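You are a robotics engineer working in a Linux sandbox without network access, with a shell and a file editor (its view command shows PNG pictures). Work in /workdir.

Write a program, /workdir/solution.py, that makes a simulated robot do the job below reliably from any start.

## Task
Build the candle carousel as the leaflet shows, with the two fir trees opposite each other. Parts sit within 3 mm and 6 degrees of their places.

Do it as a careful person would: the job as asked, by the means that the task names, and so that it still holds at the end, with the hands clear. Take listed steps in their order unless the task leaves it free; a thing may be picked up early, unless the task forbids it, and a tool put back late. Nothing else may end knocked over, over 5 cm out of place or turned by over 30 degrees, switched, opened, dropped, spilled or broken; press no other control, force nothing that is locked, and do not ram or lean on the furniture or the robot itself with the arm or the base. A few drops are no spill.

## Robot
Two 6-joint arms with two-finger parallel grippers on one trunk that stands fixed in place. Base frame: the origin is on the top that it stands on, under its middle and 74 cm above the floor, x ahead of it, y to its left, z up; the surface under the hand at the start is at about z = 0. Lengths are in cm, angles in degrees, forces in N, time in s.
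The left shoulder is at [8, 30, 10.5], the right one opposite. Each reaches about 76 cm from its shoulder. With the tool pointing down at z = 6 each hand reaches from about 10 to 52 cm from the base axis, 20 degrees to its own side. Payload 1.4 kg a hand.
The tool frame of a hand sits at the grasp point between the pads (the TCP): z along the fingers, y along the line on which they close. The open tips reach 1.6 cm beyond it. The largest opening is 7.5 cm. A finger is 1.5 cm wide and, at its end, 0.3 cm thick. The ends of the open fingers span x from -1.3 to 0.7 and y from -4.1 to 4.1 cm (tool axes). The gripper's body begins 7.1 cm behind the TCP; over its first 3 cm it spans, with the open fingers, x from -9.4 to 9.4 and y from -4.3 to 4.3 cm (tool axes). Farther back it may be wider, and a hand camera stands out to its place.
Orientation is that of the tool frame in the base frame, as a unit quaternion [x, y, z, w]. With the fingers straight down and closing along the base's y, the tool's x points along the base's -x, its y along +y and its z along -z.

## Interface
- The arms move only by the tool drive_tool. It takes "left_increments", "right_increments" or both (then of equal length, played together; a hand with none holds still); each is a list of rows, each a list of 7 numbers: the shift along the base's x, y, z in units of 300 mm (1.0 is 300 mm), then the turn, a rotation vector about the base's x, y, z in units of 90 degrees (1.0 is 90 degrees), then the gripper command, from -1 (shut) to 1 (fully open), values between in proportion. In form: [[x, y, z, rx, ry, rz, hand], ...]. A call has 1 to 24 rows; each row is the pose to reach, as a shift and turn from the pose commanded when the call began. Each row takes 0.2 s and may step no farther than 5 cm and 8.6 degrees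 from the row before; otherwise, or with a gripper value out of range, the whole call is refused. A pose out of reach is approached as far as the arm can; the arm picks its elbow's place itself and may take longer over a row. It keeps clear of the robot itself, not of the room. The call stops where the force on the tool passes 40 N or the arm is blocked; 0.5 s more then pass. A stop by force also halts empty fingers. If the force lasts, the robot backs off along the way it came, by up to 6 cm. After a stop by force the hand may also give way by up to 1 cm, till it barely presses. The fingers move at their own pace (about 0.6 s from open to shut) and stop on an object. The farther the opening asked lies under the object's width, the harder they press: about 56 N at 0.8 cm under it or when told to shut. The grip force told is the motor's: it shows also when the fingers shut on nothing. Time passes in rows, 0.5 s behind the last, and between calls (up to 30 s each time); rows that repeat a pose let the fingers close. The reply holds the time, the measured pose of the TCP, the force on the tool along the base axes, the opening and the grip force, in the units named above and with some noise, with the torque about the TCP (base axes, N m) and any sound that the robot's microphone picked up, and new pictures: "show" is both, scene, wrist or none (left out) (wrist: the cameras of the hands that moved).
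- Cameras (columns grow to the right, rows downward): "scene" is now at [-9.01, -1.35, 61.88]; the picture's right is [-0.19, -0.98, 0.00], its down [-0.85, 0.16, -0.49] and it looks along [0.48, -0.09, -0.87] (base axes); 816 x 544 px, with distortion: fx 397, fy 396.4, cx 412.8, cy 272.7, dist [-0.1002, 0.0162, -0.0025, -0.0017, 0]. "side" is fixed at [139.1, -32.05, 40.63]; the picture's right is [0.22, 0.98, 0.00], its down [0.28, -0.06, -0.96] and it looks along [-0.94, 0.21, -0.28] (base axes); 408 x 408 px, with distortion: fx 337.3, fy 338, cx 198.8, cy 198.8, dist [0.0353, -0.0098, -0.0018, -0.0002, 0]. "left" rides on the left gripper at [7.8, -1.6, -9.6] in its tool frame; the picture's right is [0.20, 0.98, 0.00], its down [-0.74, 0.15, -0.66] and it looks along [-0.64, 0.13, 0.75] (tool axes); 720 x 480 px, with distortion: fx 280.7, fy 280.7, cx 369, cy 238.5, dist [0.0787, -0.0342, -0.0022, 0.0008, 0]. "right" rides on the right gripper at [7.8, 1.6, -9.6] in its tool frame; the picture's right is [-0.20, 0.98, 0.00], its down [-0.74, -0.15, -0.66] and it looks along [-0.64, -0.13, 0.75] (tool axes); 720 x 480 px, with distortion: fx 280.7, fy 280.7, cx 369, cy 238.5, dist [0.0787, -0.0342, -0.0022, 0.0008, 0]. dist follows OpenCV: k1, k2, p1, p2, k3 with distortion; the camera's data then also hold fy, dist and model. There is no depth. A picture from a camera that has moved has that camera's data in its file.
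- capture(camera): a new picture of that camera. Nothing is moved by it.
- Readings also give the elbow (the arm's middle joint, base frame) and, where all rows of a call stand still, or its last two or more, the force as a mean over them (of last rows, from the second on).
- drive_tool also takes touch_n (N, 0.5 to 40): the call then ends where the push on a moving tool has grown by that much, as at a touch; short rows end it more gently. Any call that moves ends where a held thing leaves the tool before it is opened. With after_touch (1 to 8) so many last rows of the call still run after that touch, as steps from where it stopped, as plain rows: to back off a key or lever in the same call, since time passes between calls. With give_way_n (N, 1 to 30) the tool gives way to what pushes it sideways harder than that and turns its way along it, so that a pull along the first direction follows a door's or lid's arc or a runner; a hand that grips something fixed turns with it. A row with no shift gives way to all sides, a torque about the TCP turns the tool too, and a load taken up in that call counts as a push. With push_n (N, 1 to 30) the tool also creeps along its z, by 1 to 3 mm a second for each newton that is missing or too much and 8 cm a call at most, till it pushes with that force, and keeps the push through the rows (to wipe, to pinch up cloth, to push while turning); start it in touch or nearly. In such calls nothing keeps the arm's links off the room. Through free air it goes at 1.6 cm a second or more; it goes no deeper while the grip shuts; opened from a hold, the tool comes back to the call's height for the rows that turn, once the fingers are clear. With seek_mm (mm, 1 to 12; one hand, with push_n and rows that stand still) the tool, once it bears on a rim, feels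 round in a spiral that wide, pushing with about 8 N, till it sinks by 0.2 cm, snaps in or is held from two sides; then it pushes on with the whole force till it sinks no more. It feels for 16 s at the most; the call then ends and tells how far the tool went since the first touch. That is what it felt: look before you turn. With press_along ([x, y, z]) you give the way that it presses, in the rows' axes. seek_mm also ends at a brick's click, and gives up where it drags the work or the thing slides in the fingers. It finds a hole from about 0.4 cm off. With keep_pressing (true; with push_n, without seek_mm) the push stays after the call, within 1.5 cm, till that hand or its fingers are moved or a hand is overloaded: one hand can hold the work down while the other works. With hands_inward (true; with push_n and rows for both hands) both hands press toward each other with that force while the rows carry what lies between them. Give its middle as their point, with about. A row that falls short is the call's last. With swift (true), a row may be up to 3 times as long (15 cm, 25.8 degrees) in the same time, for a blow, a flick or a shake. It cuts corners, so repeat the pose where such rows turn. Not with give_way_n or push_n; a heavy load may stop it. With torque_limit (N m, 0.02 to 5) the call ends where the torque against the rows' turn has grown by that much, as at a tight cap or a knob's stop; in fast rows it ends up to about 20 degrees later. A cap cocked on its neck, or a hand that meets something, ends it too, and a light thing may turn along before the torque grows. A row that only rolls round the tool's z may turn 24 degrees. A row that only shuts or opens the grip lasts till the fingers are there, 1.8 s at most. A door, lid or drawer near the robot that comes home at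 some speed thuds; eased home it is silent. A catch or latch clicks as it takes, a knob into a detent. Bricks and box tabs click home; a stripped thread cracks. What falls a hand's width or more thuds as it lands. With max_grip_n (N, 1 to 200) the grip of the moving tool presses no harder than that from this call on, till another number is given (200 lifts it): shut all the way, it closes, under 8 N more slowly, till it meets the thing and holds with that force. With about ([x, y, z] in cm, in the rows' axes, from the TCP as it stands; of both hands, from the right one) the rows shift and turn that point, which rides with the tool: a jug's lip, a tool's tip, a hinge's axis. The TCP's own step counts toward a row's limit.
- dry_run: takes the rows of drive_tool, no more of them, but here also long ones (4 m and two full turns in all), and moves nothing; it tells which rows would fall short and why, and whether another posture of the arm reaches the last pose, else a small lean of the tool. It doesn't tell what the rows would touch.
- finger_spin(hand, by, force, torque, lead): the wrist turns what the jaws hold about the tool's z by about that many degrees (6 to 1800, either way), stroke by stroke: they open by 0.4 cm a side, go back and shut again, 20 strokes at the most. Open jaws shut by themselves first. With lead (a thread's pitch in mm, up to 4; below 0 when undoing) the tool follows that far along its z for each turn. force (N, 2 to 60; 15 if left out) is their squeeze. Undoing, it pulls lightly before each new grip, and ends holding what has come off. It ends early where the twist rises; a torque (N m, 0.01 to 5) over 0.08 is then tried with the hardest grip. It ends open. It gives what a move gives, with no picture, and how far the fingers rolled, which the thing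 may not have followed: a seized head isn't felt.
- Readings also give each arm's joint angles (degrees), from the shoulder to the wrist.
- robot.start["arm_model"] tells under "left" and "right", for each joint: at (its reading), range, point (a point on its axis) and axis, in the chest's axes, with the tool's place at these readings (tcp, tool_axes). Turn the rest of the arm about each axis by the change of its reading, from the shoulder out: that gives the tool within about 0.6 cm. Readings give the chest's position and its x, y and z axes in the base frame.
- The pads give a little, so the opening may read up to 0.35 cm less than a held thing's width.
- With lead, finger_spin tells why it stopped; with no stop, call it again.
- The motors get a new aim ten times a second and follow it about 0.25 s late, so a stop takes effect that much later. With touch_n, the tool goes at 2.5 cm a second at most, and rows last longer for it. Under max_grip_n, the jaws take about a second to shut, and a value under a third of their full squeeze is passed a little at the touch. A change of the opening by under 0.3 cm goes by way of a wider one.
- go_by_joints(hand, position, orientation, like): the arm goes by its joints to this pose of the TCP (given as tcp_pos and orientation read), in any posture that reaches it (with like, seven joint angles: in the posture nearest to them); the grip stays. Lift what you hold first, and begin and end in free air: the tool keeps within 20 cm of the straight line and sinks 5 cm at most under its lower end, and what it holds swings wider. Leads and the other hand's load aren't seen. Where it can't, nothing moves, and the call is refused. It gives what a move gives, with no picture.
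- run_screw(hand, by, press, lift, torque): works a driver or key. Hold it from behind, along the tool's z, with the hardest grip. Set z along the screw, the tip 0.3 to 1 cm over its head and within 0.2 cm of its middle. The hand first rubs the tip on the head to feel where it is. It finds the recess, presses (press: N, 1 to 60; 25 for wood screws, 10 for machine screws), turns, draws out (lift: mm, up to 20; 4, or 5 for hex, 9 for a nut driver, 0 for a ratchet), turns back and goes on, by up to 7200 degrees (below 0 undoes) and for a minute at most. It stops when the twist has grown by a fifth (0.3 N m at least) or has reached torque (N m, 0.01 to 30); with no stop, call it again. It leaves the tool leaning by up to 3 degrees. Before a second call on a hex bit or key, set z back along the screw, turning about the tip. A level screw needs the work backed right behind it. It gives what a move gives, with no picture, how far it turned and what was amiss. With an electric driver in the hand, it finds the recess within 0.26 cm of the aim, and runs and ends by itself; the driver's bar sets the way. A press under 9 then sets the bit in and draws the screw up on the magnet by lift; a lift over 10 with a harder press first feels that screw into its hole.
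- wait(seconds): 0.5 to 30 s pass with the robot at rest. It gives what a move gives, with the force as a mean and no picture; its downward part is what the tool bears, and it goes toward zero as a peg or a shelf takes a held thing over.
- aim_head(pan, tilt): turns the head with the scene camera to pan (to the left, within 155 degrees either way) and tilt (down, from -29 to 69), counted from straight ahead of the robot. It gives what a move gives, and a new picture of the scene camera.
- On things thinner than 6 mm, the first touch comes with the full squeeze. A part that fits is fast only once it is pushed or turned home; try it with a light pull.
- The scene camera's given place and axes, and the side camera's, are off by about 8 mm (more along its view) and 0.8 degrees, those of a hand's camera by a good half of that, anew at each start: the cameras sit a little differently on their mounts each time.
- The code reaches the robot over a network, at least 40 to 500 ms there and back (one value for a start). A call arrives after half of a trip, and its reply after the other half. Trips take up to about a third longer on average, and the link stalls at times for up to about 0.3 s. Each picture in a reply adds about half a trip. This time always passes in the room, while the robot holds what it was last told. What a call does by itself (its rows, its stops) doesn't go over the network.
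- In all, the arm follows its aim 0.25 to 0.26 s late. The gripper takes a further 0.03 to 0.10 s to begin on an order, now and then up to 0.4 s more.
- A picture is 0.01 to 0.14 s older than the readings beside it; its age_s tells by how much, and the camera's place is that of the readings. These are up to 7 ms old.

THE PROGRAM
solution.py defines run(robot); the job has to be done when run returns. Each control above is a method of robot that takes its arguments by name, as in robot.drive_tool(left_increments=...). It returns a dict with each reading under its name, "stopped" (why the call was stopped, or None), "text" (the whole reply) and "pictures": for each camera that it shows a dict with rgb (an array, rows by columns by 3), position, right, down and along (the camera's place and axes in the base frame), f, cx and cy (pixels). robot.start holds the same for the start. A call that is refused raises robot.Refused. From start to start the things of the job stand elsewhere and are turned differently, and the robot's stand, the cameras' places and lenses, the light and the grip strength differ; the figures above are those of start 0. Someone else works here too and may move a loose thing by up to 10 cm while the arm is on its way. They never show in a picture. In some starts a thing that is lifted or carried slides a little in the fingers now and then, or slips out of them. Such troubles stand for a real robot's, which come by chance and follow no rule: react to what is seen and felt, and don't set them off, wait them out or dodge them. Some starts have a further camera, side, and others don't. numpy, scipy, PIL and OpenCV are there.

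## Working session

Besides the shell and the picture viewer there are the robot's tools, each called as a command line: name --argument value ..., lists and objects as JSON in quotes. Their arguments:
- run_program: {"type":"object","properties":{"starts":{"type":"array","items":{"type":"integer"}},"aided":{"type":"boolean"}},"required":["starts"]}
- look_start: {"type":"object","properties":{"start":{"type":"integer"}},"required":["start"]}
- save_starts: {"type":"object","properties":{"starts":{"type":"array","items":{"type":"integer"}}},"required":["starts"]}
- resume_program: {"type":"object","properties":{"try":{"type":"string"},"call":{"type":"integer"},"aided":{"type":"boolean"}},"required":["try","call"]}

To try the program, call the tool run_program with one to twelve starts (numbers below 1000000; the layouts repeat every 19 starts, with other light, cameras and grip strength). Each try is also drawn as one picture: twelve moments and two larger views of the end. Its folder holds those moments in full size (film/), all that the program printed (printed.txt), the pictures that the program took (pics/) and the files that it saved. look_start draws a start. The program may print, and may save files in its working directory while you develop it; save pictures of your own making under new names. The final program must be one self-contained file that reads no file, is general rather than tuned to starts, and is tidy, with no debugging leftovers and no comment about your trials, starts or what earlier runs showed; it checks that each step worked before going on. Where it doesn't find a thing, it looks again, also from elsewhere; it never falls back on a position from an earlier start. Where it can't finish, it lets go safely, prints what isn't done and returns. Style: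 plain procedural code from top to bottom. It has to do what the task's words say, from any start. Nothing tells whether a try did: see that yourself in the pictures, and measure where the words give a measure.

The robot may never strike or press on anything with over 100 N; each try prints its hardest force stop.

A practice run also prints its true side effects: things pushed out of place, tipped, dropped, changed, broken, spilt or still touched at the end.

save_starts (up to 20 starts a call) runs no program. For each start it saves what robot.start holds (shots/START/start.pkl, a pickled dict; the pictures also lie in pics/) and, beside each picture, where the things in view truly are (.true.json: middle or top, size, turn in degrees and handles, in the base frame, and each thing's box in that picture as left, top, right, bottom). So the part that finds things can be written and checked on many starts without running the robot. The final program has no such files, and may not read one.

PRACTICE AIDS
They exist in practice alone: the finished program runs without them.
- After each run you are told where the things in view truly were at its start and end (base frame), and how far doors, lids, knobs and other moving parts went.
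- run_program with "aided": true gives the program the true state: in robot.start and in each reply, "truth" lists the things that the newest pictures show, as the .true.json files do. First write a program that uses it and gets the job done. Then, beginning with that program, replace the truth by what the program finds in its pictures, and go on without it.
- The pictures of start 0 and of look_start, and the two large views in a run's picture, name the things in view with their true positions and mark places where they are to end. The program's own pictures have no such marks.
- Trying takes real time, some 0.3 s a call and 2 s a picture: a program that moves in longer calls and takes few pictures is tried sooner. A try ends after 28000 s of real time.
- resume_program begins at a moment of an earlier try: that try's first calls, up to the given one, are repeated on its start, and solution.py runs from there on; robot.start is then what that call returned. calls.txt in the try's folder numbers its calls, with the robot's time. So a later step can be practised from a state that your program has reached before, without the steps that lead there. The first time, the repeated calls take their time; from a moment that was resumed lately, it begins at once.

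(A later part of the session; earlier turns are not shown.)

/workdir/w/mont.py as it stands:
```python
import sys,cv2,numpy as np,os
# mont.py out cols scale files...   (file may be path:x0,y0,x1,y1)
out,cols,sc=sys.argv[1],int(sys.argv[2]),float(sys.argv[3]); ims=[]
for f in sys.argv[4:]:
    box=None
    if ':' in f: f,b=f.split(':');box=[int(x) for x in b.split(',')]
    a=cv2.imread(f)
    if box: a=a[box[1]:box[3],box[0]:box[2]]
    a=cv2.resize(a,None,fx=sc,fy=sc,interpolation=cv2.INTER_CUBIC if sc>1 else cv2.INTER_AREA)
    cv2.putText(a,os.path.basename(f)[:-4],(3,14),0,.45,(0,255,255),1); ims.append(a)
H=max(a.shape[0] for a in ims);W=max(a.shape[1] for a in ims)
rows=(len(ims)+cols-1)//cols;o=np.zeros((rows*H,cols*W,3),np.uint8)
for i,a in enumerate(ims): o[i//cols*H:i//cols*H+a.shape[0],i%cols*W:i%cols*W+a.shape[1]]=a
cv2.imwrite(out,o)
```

run_program --starts '[2,15]' --aided true

```text
start 2: the program ran to its end; ended at 50 s after 16 calls; force stops 0; side effects: none; picture: runs/019_start2/film.png
truly, at the start (base frame, cm): carousel base middle [41.0, -9.9, 2.8], turned 135.0 degrees; carousel turntable middle [23.3, -2.8, 9.3], turned 135.0 degrees; wooden fir tree middle [35.4, 7.1, 3.5], turned 135.0 degrees; wooden snowman middle [27.6, 14.8, 3.4], turned 135.0 degrees; wooden fir tree middle [31.5, 11.0, 3.5], turned 135.0 degrees; wooden toadstool middle [23.7, 18.7, 2.8], turned 135.0 degrees; red candle middle [40.7, 12.4, 4.2], turned 135.0 degrees; red candle middle [36.8, 16.3, 4.2], turned 135.0 degrees; red candle middle [32.9, 20.2, 4.2], turned 135.0 degrees; red candle middle [29.0, 24.0, 4.2], turned 135.0 degrees; carousel pillar middle [15.6, 2.8, 7.9], turned 135.0 degrees; carousel pillar middle [11.3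, 7.1, 7.9], turned 135.0 degrees; carousel crossbar middle [24.4, 8.8, 1.3], turned 135.0 degrees; carousel hub middle [59.0, -7.4, 3.2], turned 135.0 degrees; carousel vane middle [72.5, -25.8, 2.5], turned -135.0 degrees; carousel vane middle [67.5, -20.9, 2.5], turned -135.0 degrees
truly, at the end (base frame, cm): carousel base middle [43.8, -2.9, 2.8], turned 133.0 degrees; carousel turntable middle [23.3, -2.8, 9.3], turned 135.0 degrees; wooden fir tree middle [35.4, 7.1, 3.5], turned 135.0 degrees; wooden snowman middle [27.6, 14.9, 3.4], turned 135.0 degrees; wooden fir tree middle [31.5, 11.0, 3.5], turned 135.0 degrees; wooden toadstool middle [23.7, 18.7, 2.8], turned 135.0 degrees; red candle middle [40.7, 12.4, 4.2], turned 135.0 degrees; red candle middle [36.8, 16.3, 4.2], turned 135.0 degrees; red candle middle [32.9, 20.2, 4.2], turned 135.0 degrees; red candle middle [29.0, 24.0, 4.2], turned 135.0 degrees; carousel pillar middle [15.6, 2.8, 7.9], turned 135.0 degrees; carousel pillar middle [11.3, 7.1, 7.9], turned 135.0 degrees; carousel crossbar middle [24.4, 8.8, 1.3], turned 135.0 degrees; carousel hub middle [59.0, -7.4, 3.2], turned 135.0 degrees; carousel vane middle [72.5, -25.8, 2.5], turned -135.0 degrees; carousel vane middle [67.5, -20.9, 2.5], turned -135.0 degrees

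start 15: the program ran to its end; ended at 45 s after 16 calls; force stops 0; side effects: none; picture: runs/019_start15/film.png
truly, at the start (base frame, cm): carousel base middle [41.0, -9.9, 2.8], turned 135.0 degrees; carousel turntable middle [23.3, -2.8, 9.3], turned 135.0 degrees; wooden fir tree middle [35.4, 7.1, 3.5], turned 135.0 degrees; wooden snowman middle [27.6, 14.8, 3.4], turned 135.0 degrees; wooden fir tree middle [31.5, 11.0, 3.5], turned 135.0 degrees; wooden toadstool middle [23.7, 18.7, 2.8], turned 135.0 degrees; red candle middle [40.7, 12.4, 4.2], turned 135.0 degrees; red candle middle [36.8, 16.3, 4.2], turned 135.0 degrees; red candle middle [32.9, 20.2, 4.2], turned 135.0 degrees; red candle middle [29.0, 24.0, 4.2], turned 135.0 degrees; carousel pillar middle [15.6, 2.8, 7.9], turned 135.0 degrees; carousel pillar middle [11.3, 7.1, 7.9], turned 135.0 degrees; carousel crossbar middle [24.4, 8.8, 1.3], turned 135.0 degrees; carousel hub middle [59.0, -7.4, 3.2], turned 135.0 degrees; carousel vane middle [72.5, -25.8, 2.5], turned -135.0 degrees; carousel vane middle [67.5, -20.9, 2.5], turned -135.0 degrees
truly, at the end (base frame, cm): carousel base middle [41.0, -9.9, 2.8], turned 135.0 degrees; carousel turntable middle [23.3, -2.8, 9.3], turned 135.0 degrees; wooden fir tree middle [35.4, 7.1, 3.5], turned 135.0 degrees; wooden snowman middle [27.6, 14.8, 3.4], turned 135.0 degrees; wooden fir tree middle [31.5, 11.0, 3.5], turned 135.0 degrees; wooden toadstool middle [23.7, 18.7, 2.8], turned 135.0 degrees; red candle middle [40.7, 12.4, 4.2], turned 135.0 degrees; red candle middle [36.8, 16.3, 4.2], turned 135.0 degrees; red candle middle [32.9, 20.2, 4.2], turned 135.0 degrees; red candle middle [29.0, 24.0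, 4.2], turned 135.0 degrees; carousel pillar middle [15.6, 2.8, 7.9], turned 135.0 degrees; carousel pillar middle [11.3, 7.1, 7.9], turned 135.0 degrees; carousel crossbar middle [24.4, 8.8, 1.3], turned 135.0 degrees; carousel hub middle [59.0, -7.4, 3.2], turned 135.0 degrees; carousel vane middle [72.5, -25.8, 2.5], turned -135.0 degrees; carousel vane middle [67.5, -20.9, 2.5], turned -135.0 degrees
```

```bash
cd /workdir; pkill -f fake.py; w/lg 019_start2 0 99 1;  w/lg 019_start15 0 99 1; cat runs/019_start2/calls.txt; python3 w/mont.py w/a.png 3 0.36 runs/019_start15/m[1-6].jpg
```

```text
[6] look snapshot left found 439 of 717 moved [1.36 .69 -.75 3.17 .82 -1.62] rest [.01 -0. .02 .03 .02 -.02]
[8] look snapshot right found 441 of 712 moved [.91 .49 .42 .43 -2.18 3.37] rest [0. -.01 -.01 .02 -.02 .02]
[10] look snapshot left found 927 of 1625 moved [.38 .06 -.21 -.27 .24 -.13] rest [.07 .03 -.04 -.18 .09 -.07]
[12] look snapshot left found 806 of 1445 moved [.33 .21 .23 .09 .23 .2] rest [.08 .06 .05 .06 .13 .12]
[14] look snapshot right found 743 of 1238 moved [-.15 -.47 .09 .3 .07 -.01] rest [0. -.02 .01 .06 .05 -0.]
[16] look snapshot right found 639 of 1877 moved [-.04 -.03 .03 -.05 -.15 -.28] rest [-.02 -.01 .01 -.02 -.03 -.18]
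[16] MAP0 [42.34 -9.74] mat .07 base .00 stan .06 turn .06 rack .15 vane .11 vane .15 vane .19 rack .12 vane .07 vane .12 vane .18 cros .16 hub .11 cand .24 cand .15 cand .13 cand .12 pill .
[16] MAP [42.33 -9.7] mat .02 base .00 stan .07 turn .09 rack .02 vane .04 vane .05 vane .07 rack .05 vane .03 vane .04 vane .08 cros .02 hub .03 cand .06 cand .04 cand .03 cand .05 pill .09
[16] real 116.78
[6] look snapshot left found 388 of 649 moved [1. -.88 -.1 .55 -.12 3.94] rest [-0. -.01 .01 .02 0. .02]
[8] look snapshot right found 559 of 933 moved [.74 -1.37 -.5 1.16 2.74 -2.12] rest [.01 -.01 .01 .01 .03 0.]
[10] look snapshot left found 895 of 1623 moved [.54 .17 -.14 -0. .09 -.01] rest [.08 .04 -.04 -.13 .04 0.]
[12] look snapshot left found 788 of 1445 moved [.02 -.04 .19 .56 .73 .18] rest [.03 .03 .07 .11 .12 .14]
[14] look snapshot right found 683 of 1137 moved [.41 .61 .47 .28 .05 -.1] rest [.03 .01 .02 .12 .09 -.06]
[16] look snapshot right found 1066 of 1916 moved [.15 -.22 -.05 .13 .07 -.13] rest [.06 -.07 -.03 .07 -0. -.1]
[16] MAP0 [42.27 -10.89] mat .03 base .00 stan .08 turn .08 rack .18 vane .13 vane .18 vane .25 rack .18 vane .13 vane .18 vane .22 cros .19 hub .14 cand .28 cand .18 cand .15 cand .10 pill 
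[16] MAP [42.25 -10.85] mat .02 base .00 stan .09 turn .10 rack .00 vane .03 vane .04 vane .05 rack .03 vane .03 vane .04 vane .08 cros .01 hub .03 cand .05 cand .05 cand .05 cand .05 pill .
[16] real 105.38
1 2.6 s drive_tool
2 5.0 s drive_tool
3 6.5 s aim_head
4 8.0 s aim_head
5 22.7 s drive_tool
6 22.9 s capture
7 26.0 s drive_tool
8 26.3 s capture
9 36.2 s drive_tool
10 36.5 s capture
11 41.6 s drive_tool
12 41.8 s capture
13 45.6 s drive_tool
14 45.8 s capture
15 49.6 s drive_tool
16 49.9 s capture
```

View /workdir/w/a.png

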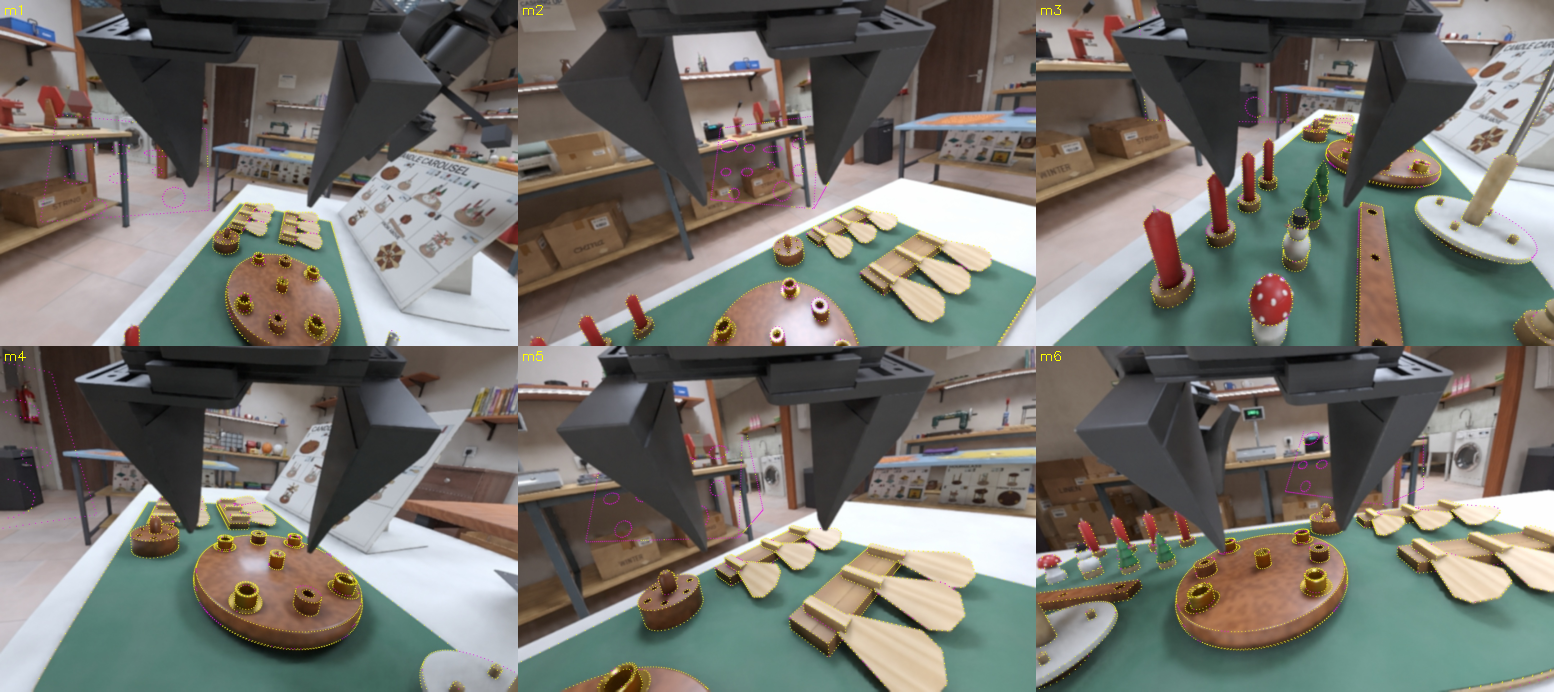

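View /workdir/runs/019_start2/film.png

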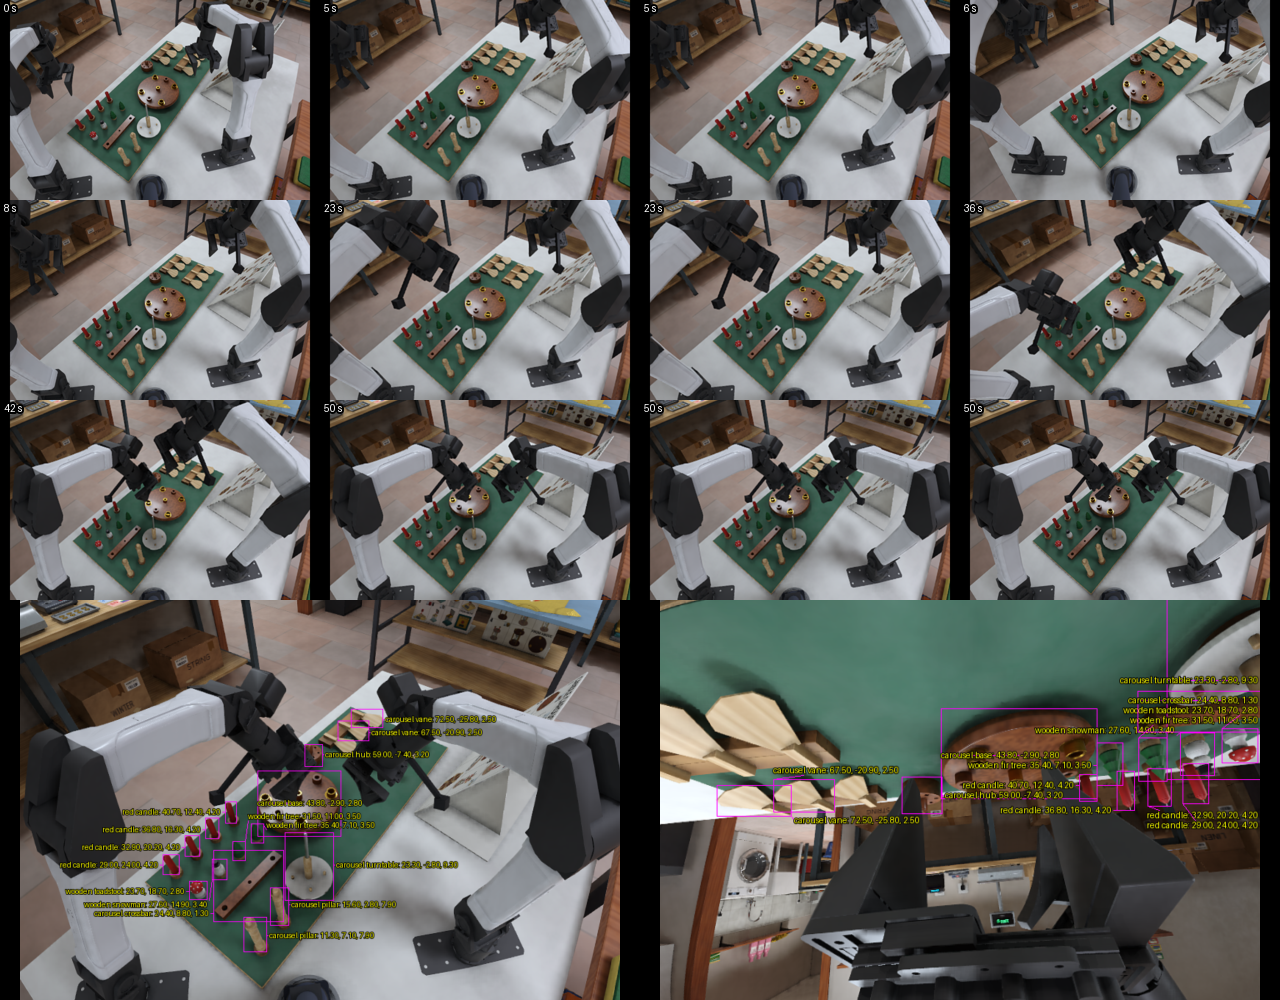

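```bash
cd /workdir; wc -l src/*.py w/harness.py; cat mk
```

```text
  227 src/a_geom.py
  121 src/b_parts.py
  347 src/c_vision.py
  355 src/d_arm.py
  260 src/e_look.py
  158 src/f_plan.py
  223 src/g_work.py
  106 src/h_main.py
   94 w/harness.py
 1891 total
#!/bin/bash
cd /workdir; cat src/*.py w/harness.py "$@" > solution.py
```

```bash
cd /workdir; cat src/a_geom.py src/b_parts.py
```

```text
from types import SimpleNamespace

import cv2
import numpy as np
from scipy.spatial import ConvexHull
from scipy.spatial.distance import cdist
from scipy.spatial.transform import Rotation

UP = np.array([0.0, 0.0, 1.0])


class Record(SimpleNamespace):
    """A bundle of named values that equals only itself."""
    __eq__, __ne__, __hash__ = object.__eq__, object.__ne__, object.__hash__


# ---------------------------------------------------------------- poses

def pose(place=(0, 0, 0), rotation=np.eye(3)):
    T = np.eye(4)
    T[:3, :3], T[:3, 3] = rotation, place
    return T


def turned(vector):
    """Rotation matrix of a rotation vector in radians."""
    return cv2.Rodrigues(np.array(vector, float))[0]


def turn_of(rotation):
    return Rotation.from_matrix(rotation[:3, :3]).as_rotvec()


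def about_z(degrees, place=(0, 0, 0)):
    return pose(place, turned(UP * np.radians(degrees)))


def inverse(T):
    return pose(-T[:3, :3].T @ T[:3, 3], T[:3, :3].T)


def apply(T, points):
    return np.asarray(points, float) @ T[:3, :3].T + T[:3, 3]


def length(v):
    return np.sqrt((np.asarray(v) ** 2).sum(-1))


def unit(v):
    return v / (length(v)[..., None] + 1e-12)


def bearing(v):
    return np.degrees(np.arctan2(v[1], v[0]))


def wrap(degrees, period=360):
    return (degrees + period / 2) % period - period / 2


def lean(T):
    """Angle in degrees between a pose's z axis and the vertical."""
    return np.degrees(np.arccos(np.clip(T[2, 2], -1, 1)))


# ---------------------------------------------------------------- shapes

UNKNOWN, FELT, TREE, WALNUT, PINE, OAK, BRASS, RED, WHITE, STEEL, INK, BLACK, HOLE = range(13)


def lathe(stuff, profile, at=(0, 0)):
    """A turned surface. The profile runs outward, up and inward in (radius, height);
    a third entry changes the material from that point on."""
    bands = []
    for a, b in zip(profile, profile[1:]):
        stuff = a[2] if len(a) > 2 else stuff
        bands.append([*at, a[0], a[1], b[0], b[1], stuff])
    bands = np.array(bands, float)
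    run = unit(bands[:, 4:6] - bands[:, 2:4])
    out = np.c_[run[:, 1], -run[:, 0]]
    corner_out = unit(np.r_[out[:1], out] + np.r_[out, out[-1:]])
    rings = [[*at, p[0], p[1], *n] for p, n in zip(profile, corner_out) if p[0] > 0]
    return dict(bands=bands, rings=np.array(rings))


def block(stuff, corners):
    """The convex solid round these corners."""
    corners = np.array(corners, float)
    hull = ConvexHull(corners)
    lines = []
    for i, triangle in enumerate(hull.simplices):
        for k, j in enumerate(hull.neighbors[i]):
            n, m = hull.equations[i, :3], hull.equations[j, :3]
            if i < j and n @ m < 0.9999:
                a, b = sorted(np.delete(triangle, k))
                lines.append((a, b, np.r_[corners[a], corners[b], unit(n + m)]))
    planes = hull.equations[np.unique(hull.equations.round(4) + 0.0, axis=0, return_index=True)[1]]
    return dict(blocks=[(planes, stuff)], lines=np.array([line[2] for line in sorted(lines, key=lambda l: l[:2])]))


def box(stuff, xs, ys, zs, T=np.eye(4)):
    return block(stuff, apply(T, [(x, y, z) for x in xs for y in ys for z in zs]))


def shape(*pieces):
    s = Record(blocks=[b for p in pieces for b in p.get("blocks", [])])
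    for key, width in (("bands", 7), ("rings", 6), ("lines", 9)):
        setattr(s, key, np.vstack([p.get(key, np.zeros((0, width))) for p in pieces]))
    reach = s.rings[:, 2:3] * [1, 1, 0]
    ends = np.vstack([s.rings[:, [0, 1, 3]] + reach, s.rings[:, [0, 1, 3]] - reach,
                      s.bands[:, [0, 1, 5]], s.lines[:, :3], s.lines[:, 3:6]])
    s.low, s.high = ends.min(0), ends.max(0)
    return s


def node(name, form=None, parent=None, T=np.eye(4)):
    """A thing or a camera, with its pose T in the frame of whatever carries it."""
    return Record(name=name, form=form, parent=parent, T=T.copy())


def world(n):
    return n.T if n.parent is None else world(n.parent) @ n.T


def place(n):
    return world(n)[:3, 3]


def rides_on(n, carrier):
    return n is not None and (n is carrier or rides_on(n.parent, carrier))


def middle(n):
    return apply(world(n), (n.form.low + n.form.high) / 2)


def attach(n, parent, T=None):
    """Hang n on another carrier, at the world pose T (by default where it is)."""
    T = world(n) if T is None else T
    n.parent, n.T = parent, T if parent is None else inverse(world(parent)) @ T


def hit_bands(bands, eye, rays):
    """Distance along every ray to every band of a turned surface."""
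    x, y, r0, z0, r1, z1 = bands[:, :6].T
    ex, ey, dx, dy, dz = eye[0] - x, eye[1] - y, rays[:, :1], rays[:, 1:2], rays[:, 2:]
    flat = np.abs(z1 - z0) < 1e-3
    slope = (r1 - r0) / np.where(flat, 1, z1 - z0)
    radius = r0 + slope * (eye[2] - z0)
    a = dx * dx + dy * dy - (slope * dz) ** 2
    b = ex * dx + ey * dy - radius * slope * dz
    with np.errstate(invalid="ignore", divide="ignore"):
        root = np.sqrt(b * b - a * (ex * ex + ey * ey - radius * radius))
        t = np.where(flat, (z0 - eye[2]) / dz, (-b - np.sign(z1 - z0) * root) / a)
        along = np.where(flat, (np.hypot(ex + t * dx, ey + t * dy) - r0) / (r1 - r0),
                         (eye[2] + t * dz - z0) / (z1 - z0))
        return np.where((t > 0) & (along >= 0) & (along <= 1), t, np.inf)


def cast(things, eye, rays):
    """What the rays from eye meet first: distance, material, surface normal and index of the thing."""
    far, stuff = np.full(len(rays), np.inf), np.zeros(len(rays), int)
    normal, owner = np.zeros((len(rays), 3)), np.full(len(rays), -1)
    for index, thing in enumerate(things):
        T, form = world(thing), thing.form
        e, d = apply(inverse(T), eye), rays @ T[:3, :3] + 1e-12
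        a, b = (form.low - 0.01 - e) / d, (form.high + 0.01 - e) / d
        ids = np.flatnonzero(np.maximum(np.minimum(a, b).max(1), 0) < np.maximum(a, b).min(1))
        if not len(ids):
            continue
        d, hits = d[ids], []
        if len(form.bands):
            t = hit_bands(form.bands, e, d)
            band, t = form.bands[t.argmin(1)], t.min(1)
            out = unit(e[:2] + np.minimum(t, 1e3)[:, None] * d[:, :2] - band[:, :2])
            hits.append((t, band[:, 6], unit(np.c_[out * (band[:, 5:6] - band[:, 3:4]), band[:, 2] - band[:, 4]])))
        for planes, material in form.blocks:
            speed = d @ planes[:, :3].T
            t = -(planes[:, :3] @ e + planes[:, 3]) / np.where(speed == 0, 1e-12, speed)
            enter, leave = np.where(speed < 0, t, -np.inf), np.where(speed >= 0, t, np.inf).min(1)
            t = enter.max(1)
            hits.append((np.where((t > 0) & (t < leave), t, np.inf), np.full(len(t), material),
                         planes[enter.argmax(1), :3]))
        for t, material, n in hits:
            won = t < far[ids]
            k = ids[won]
            far[k], stuff[k], normal[k], owner[k] = t[won], material[won], n[won] @ T[:3, :3].T, index
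    return far, stuff, normal, owner


def spread(counts):
    """For curves with so many samples each: every sample's curve and its share of the way along."""
    curve = np.repeat(np.arange(len(counts)), counts)
    return curve, (np.arange(len(curve)) - (np.cumsum(counts) - counts)[curve] + 0.5) / counts[curve]


def outline(form, eye, step):
    """Samples of a shape's creases and silhouette as seen from eye: points, tangents, outward normals."""
    x, y, r0, z0, r1, z1 = form.bands[:, :6].T
    out = unit(np.c_[z1 - z0, r0 - r1])
    cosine = (out[:, 0] * r0 + out[:, 1] * (z0 - eye[2])) / (out[:, 0] * np.hypot(eye[0] - x, eye[1] - y) + 1e-9)
    lines = [form.lines]
    for side in (-1, 1):
        angle = np.arctan2(eye[1] - y, eye[0] - x) + side * np.arccos(np.clip(cosine, -1, 1))
        c, s = np.cos(angle), np.sin(angle)
        lines.append(np.c_[x + r0 * c, y + r0 * s, z0, x + r1 * c, y + r1 * s, z1,
                           out[:, 0] * c, out[:, 0] * s, out[:, 1]][(np.abs(cosine) < 1) & (out[:, 0] > 0)])
    lines = np.vstack(lines)
    way = lines[:, 3:6] - lines[:, :3]
    i, share = spread(np.round(length(way) / step).astype(int))
    j, angle = spread(np.round(2 * np.pi * form.rings[:, 2] / step).astype(int))
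    ring, c, s = form.rings[j].T, np.cos(2 * np.pi * angle), np.sin(2 * np.pi * angle)
    return (np.r_[lines[i, :3] + share[:, None] * way[i], np.c_[ring[0] + ring[2] * c, ring[1] + ring[2] * s, ring[3]]],
            np.r_[unit(way)[i], np.c_[-s, c, 0 * c]],
            np.r_[lines[i, 6:], np.c_[ring[4] * c, ring[4] * s, ring[5]]])


def distance_to(thing, points):
    """How far the points lie outside a thing, whose holes count as filled."""
    form, p = thing.form, apply(inverse(world(thing)), points)
    x, y, r0, z0, r1, z1 = form.bands[:, :6].T
    beside = np.hypot(p[:, :1] - x, p[:, 1:2] - y) - np.maximum(r0, r1)
    beyond = np.maximum(np.minimum(z0, z1) - p[:, 2:], p[:, 2:] - np.maximum(z0, z1))
    apart = [np.where((beside > 0) & (beyond > 0), np.hypot(beside, beyond), np.maximum(beside, beyond))]
    apart += [(p @ planes[:, :3].T + planes[:, 3]).max(1, keepdims=True) for planes, _ in form.blocks]
    return np.hstack(apart).min(1)


# ---------------------------------------------------------------- the parts, each with its origin under its middle

def circle(radius, bearings):
    return [(radius * np.cos(a), radius * np.sin(a)) for a in np.radians(bearings)]


def dome(radius, height, middle, start=-90, count=7):
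    return [(round(radius * np.cos(a), 3), middle + height * np.sin(a)) for a in np.radians(np.linspace(start, 90, count))]


MAT_TOP = 0.7
BASE_TOP = 2.38
CUPS = circle(7.58, [45, 135, 225, 315])
SOCKETS = circle(6.79, [0, 180])
DISC_TOP = 2.48
PEGS = circle(3.1, [45, 135, 225, 315])
HUB_TOP = 2.54
PILLAR_HALF = [(0, 0), (0.49, 0), (0.49, 1.2), (0.9, 1.2), (0.9, 1.79), (0.66, 2.27), (0.87, 2.79), (0.69, 3.33)]
BLADE = [(3.18, 0.92), (7.89, 2.32), (9.12, 1.7), (9.71, 0), (9.12, -1.7), (7.89, -2.32), (3.18, -0.92)]
# The leaflet's board leans back on its stand. Its drawings: middle (across, up) and half their width and height.
BOARD = pose(rotation=turned([0, -np.radians(30), 0]))
DRAWINGS = [(-15.3, 22.2, 4.6, 2.6), (-5.2, 20.7, 2.5, 1.6), (5, 19.8, 4, 1.2), (15, 21.3, 2.6, 1.8), (-15.3, 11.4, 2.6, 1.6),
            (-5.1, 11.4, 2.6, 1.6), (5, 13.7, 1.5, 1.5), (15.3, 12, 2, 2), (-10, 3, 2.6, 2.2), (10.1, 4.9, 3.5, 3.5)]

FORMS = dict(
    mat=shape(box(FELT, (-37.74, 37.74), (-16.28, 16.28), (-0.1, 0)), box(OAK, (-37.74, 37.74), (-16.28, 16.28), (-MAT_TOP, -0.1))),
    base=shape(
        lathe(WALNUT, [(0, 0.69), (9.44, 0.69), (9.6, 0.96), (9.6, 1.62), (9.36, BASE_TOP), (0, BASE_TOP)]),
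        lathe(BRASS, [(0.87, BASE_TOP), (0.87, 4.09), (0.5, 4.09), (0.33, 3.89, HOLE), (0.33, 2.5), (0, 2.5)]),
        *[lathe(BRASS, [(1.48, 2.56), (1.02, 2.56), (1.02, 3.83), (0.93, 3.83), (0.72, 3.66, HOLE), (0.72, 2.5), (0, 2.5)], at) for at in CUPS],
        *[lathe(WALNUT, [(1.13, BASE_TOP), (1.13, 3.75), (0.52, 3.75, HOLE), (0.52, 2.5), (0, 2.5)], at) for at in SOCKETS]),
    turntable=shape(
        lathe(STEEL, [(0, 0), (0.31, 0), (0.31, 1.99, WHITE), (4.7, 1.99), (4.7, DISC_TOP), (0.75, DISC_TOP, PINE),
                      (0.75, 9.14), (0.31, 9.73, STEEL), (0.31, 17.1), (0, 17.1)]),
        *[lathe(PINE, [(0.28, DISC_TOP), (0.28, 3.2), (0, 3.2)], at) for at in PEGS]),
    tree=shape(lathe(PINE, [(0, 0), (1.08, 0), (1.08, 1.09, TREE), (1.22, 1.09), (0.72, 2.57), (1.01, 2.57),
                            (0.47, 3.92), (0.79, 3.92), (0, 5.6)])),
    snowman=shape(lathe(PINE, [(0, 0), (1.08, 0), (1.08, 1.09), (0.3, 1.09)]),
                  lathe(WHITE, dome(1.19, 1.46, 1.84)), lathe(WHITE, dome(0.87, 0.94, 3.51)),
                  lathe(BLACK, [(0, 4.27), (0.85, 4.27), (0.85, 4.39), (0.56, 4.39), (0.56, 5.3), (0, 5.3)])),
    toadstool=shape(lathe(WHITE, [(0, 0), (1.09, 0), (1.09, 0.94), (0.75, 1.49), (0.75, 2.75), (1.28, 2.75)]),
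                    lathe(RED, dome(1.28, 1.45, 2.75, 0, 5))),
    candle=shape(lathe(RED, [(0, 0), (0.7, 0), (0.7, 6.36), (0.1, 7.07), (0, 7.07)])),
    pillar=shape(lathe(PINE, PILLAR_HALF + [(0.76, 6.95)] + [(r, 13.9 - z) for r, z in PILLAR_HALF[::-1]])),
    crossbar=shape(box(WALNUT, (-8.4, 8.4), (-1.2, 1.2), (0, 1.2)),
                   *[lathe(HOLE, [(r, 1.205), (0, 1.205)], (x, 0)) for x, r in ((-6.8, 0.53), (0, 0.35), (6.8, 0.53))]),
    hub=shape(lathe(WALNUT, [(0, 0), (3.1, 0), (3.1, HUB_TOP), (0.79, HUB_TOP), (0.79, 4.31), (0.37, 4.9), (0, 4.9)]),
              *[box(HOLE, (1.94, 2.56), (-0.31, 0.31), (2, HUB_TOP + 0.005), about_z(a)) for a in range(0, 360, 60)]),
    vane=shape(box(PINE, (-0.47, 3.69), (-0.58, 0.58), (0.94, 2.07)), box(PINE, (-0.28, 0.28), (-0.28, 0.28), (0, 0.94)),
               block(PINE, apply(pose((0, 0, 1.55), turned([np.radians(28.8), 0, 0])),
                                 [(x, y, z) for x, y in BLADE for z in (-0.03, 0.03)]))),
    stand=shape(lathe(OAK, [(2.35, 0), (2.35, 1.5), (0, 1.5)])),
    candle_ring=shape(lathe(OAK, [(1.29, 0), (1.29, 1.15), (0.81, 1.15), (0.81, 0.01)])),
    pillar_ring=shape(lathe(OAK, [(1.29, 0), (1.29, 1.35), (0.6, 1.35)])),
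    rack=shape(box(OAK, (-1.12, 2.97), (-9.02, 9.02), (0, 1.38))),
    leaflet=shape(
        block(WHITE, [(x, y, z) for x, z in ((0, 0), (-15.2, 26.4), (-22, 0)) for y in (-21.2, 21.2)]),
        *[block(INK, apply(BOARD, [(x, u + a * c, v + b * s) for c, s in circle(1, range(0, 360, 45)) for x in (0, 0.05)]))
          for u, v, a, b in DRAWINGS]),
    post=shape(lathe(BLACK, [(0, 0), (4.5, 0), (4.5, 12), (2.5, 12), (2.5, 70), (0, 70)])),
)
FORMS["mat"].coarse = 50


def group(*members):
    """Things that are sought together: the name of each and its place in the frame of the first."""
    things = [node(name, FORMS[name], None, pose(at)) for name, at in members]
    corners = np.vstack([apply(t.T, [t.form.low, t.form.high]) for t in things])
    return Record(things=things, middle=(corners.min(0) + corners.max(0)) / 2, size=length(np.ptp(corners, axis=0)), templates={})


ALONE = {name: group((name, 0)) for name in FORMS}
# The kit as it is laid out, the plainest to see first, and how many there are of each.
KIT = [(ALONE["base"], 1), (group(("stand", 0), ("turntable", 0)), 1),
       (group(("rack", 0), *[("vane", (0, y, 0.42)) for y in (-7, 0, 7)]), 2), (ALONE["crossbar"], 1), (ALONE["hub"], 1),
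       (group(("candle_ring", 0), ("candle", 0)), 4), (group(("pillar_ring", 0), ("pillar", (0, 0, 0.17))), 2),
       (ALONE["toadstool"], 1), (ALONE["snowman"], 1), (ALONE["tree"], 2)]
# The turn after which a thing that is not round looks the same again.
PERIODS = dict(mat=180, base=180, turntable=90, crossbar=180, hub=60, vane=360, rack=360)


# ---------------------------------------------------------------- the gripper, in the tool frame

# Sections through a finger: height z, its far and near edge in x, its thickness.
FINGER = [(1.6, -0.63, 0.59, 0.25), (-1.2, -2.76, 0.59, 0.76), (-3.6, -4.6, 0.59, 1.76), (-4.8, -9.4, 0.59, 2.4), (-6.4, -9.4, 0.59, 2.4)]


def finger_form(side):
    """A finger whose pad lies in the plane y = 0. Only the edges near its tip are there to be matched."""
    sections = [np.array([(far, 0, z), (near, 0, z), (near, side * thick, z), (far, side * thick, z)]) for z, far, near, thick in FINGER]
    form = shape(*[block(BLACK, np.r_[a, b]) for a, b in zip(sections, sections[1:])])
    outward = unit(np.array([(-1.0, -side, 0), (1, -side, 0), (1, side, 0), (-1, side, 0)]))
    tip = sections[0]
    form.lines = np.array([np.r_[sections[i][k], sections[i + 1][k], outward[k]] for i in (0, 1) for k in range(4) if i == 0 or k == 2]
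                          + [np.r_[tip[k - 1], tip[k], UP] for k in range(4)])
    return form


PALM = shape(box(BLACK, (-9.4, 0.6), (-4.6, 4.6), (-8.6, -5.4)), lathe(BLACK, [(0, -28), (3.2, -28), (3.2, -8.6), (0, -8.6)], (-4.5, 0)))


def row_of_balls(a, b, radius):
    ends = np.array([[*a, np.ravel(radius)[0]], [*b, np.ravel(radius)[-1]]], float)
    return np.linspace(*ends, 2 + int(length(ends[1, :3] - ends[0, :3]) / max(ends[:, 3].mean(), 0.4)))


def finger_balls():
    """Balls (x, y, z, radius) along the rim of a finger with its pad at y = 0."""
    rows = []
    for (z0, far0, near0, thick0), (z1, far1, near1, thick1) in zip(FINGER, FINGER[1:]):
        r0, r1 = thick0 / 2, thick1 / 2
        for x0, x1 in ((far0 + r0, far1 + r1), (near0 - r0, near1 - r1), ((far0 + near0) / 2, (far1 + near1) / 2)):
            rows.append(row_of_balls((x0, r0, z0 - r0), (x1, r1, z1 - r1), (r0, r1)))
    return np.vstack(rows)


FINGER_BALLS = finger_balls()
PALM_BALLS = np.vstack([row_of_balls((x, -3.4, -7.5), (x, 3.4, -7.5), 1.3) for x in (-8.3, -5.8, -3.2, -0.7)]
                       + [row_of_balls((-4.5, 0, -10), (-4.5, 0, -18), 3.1)])
```

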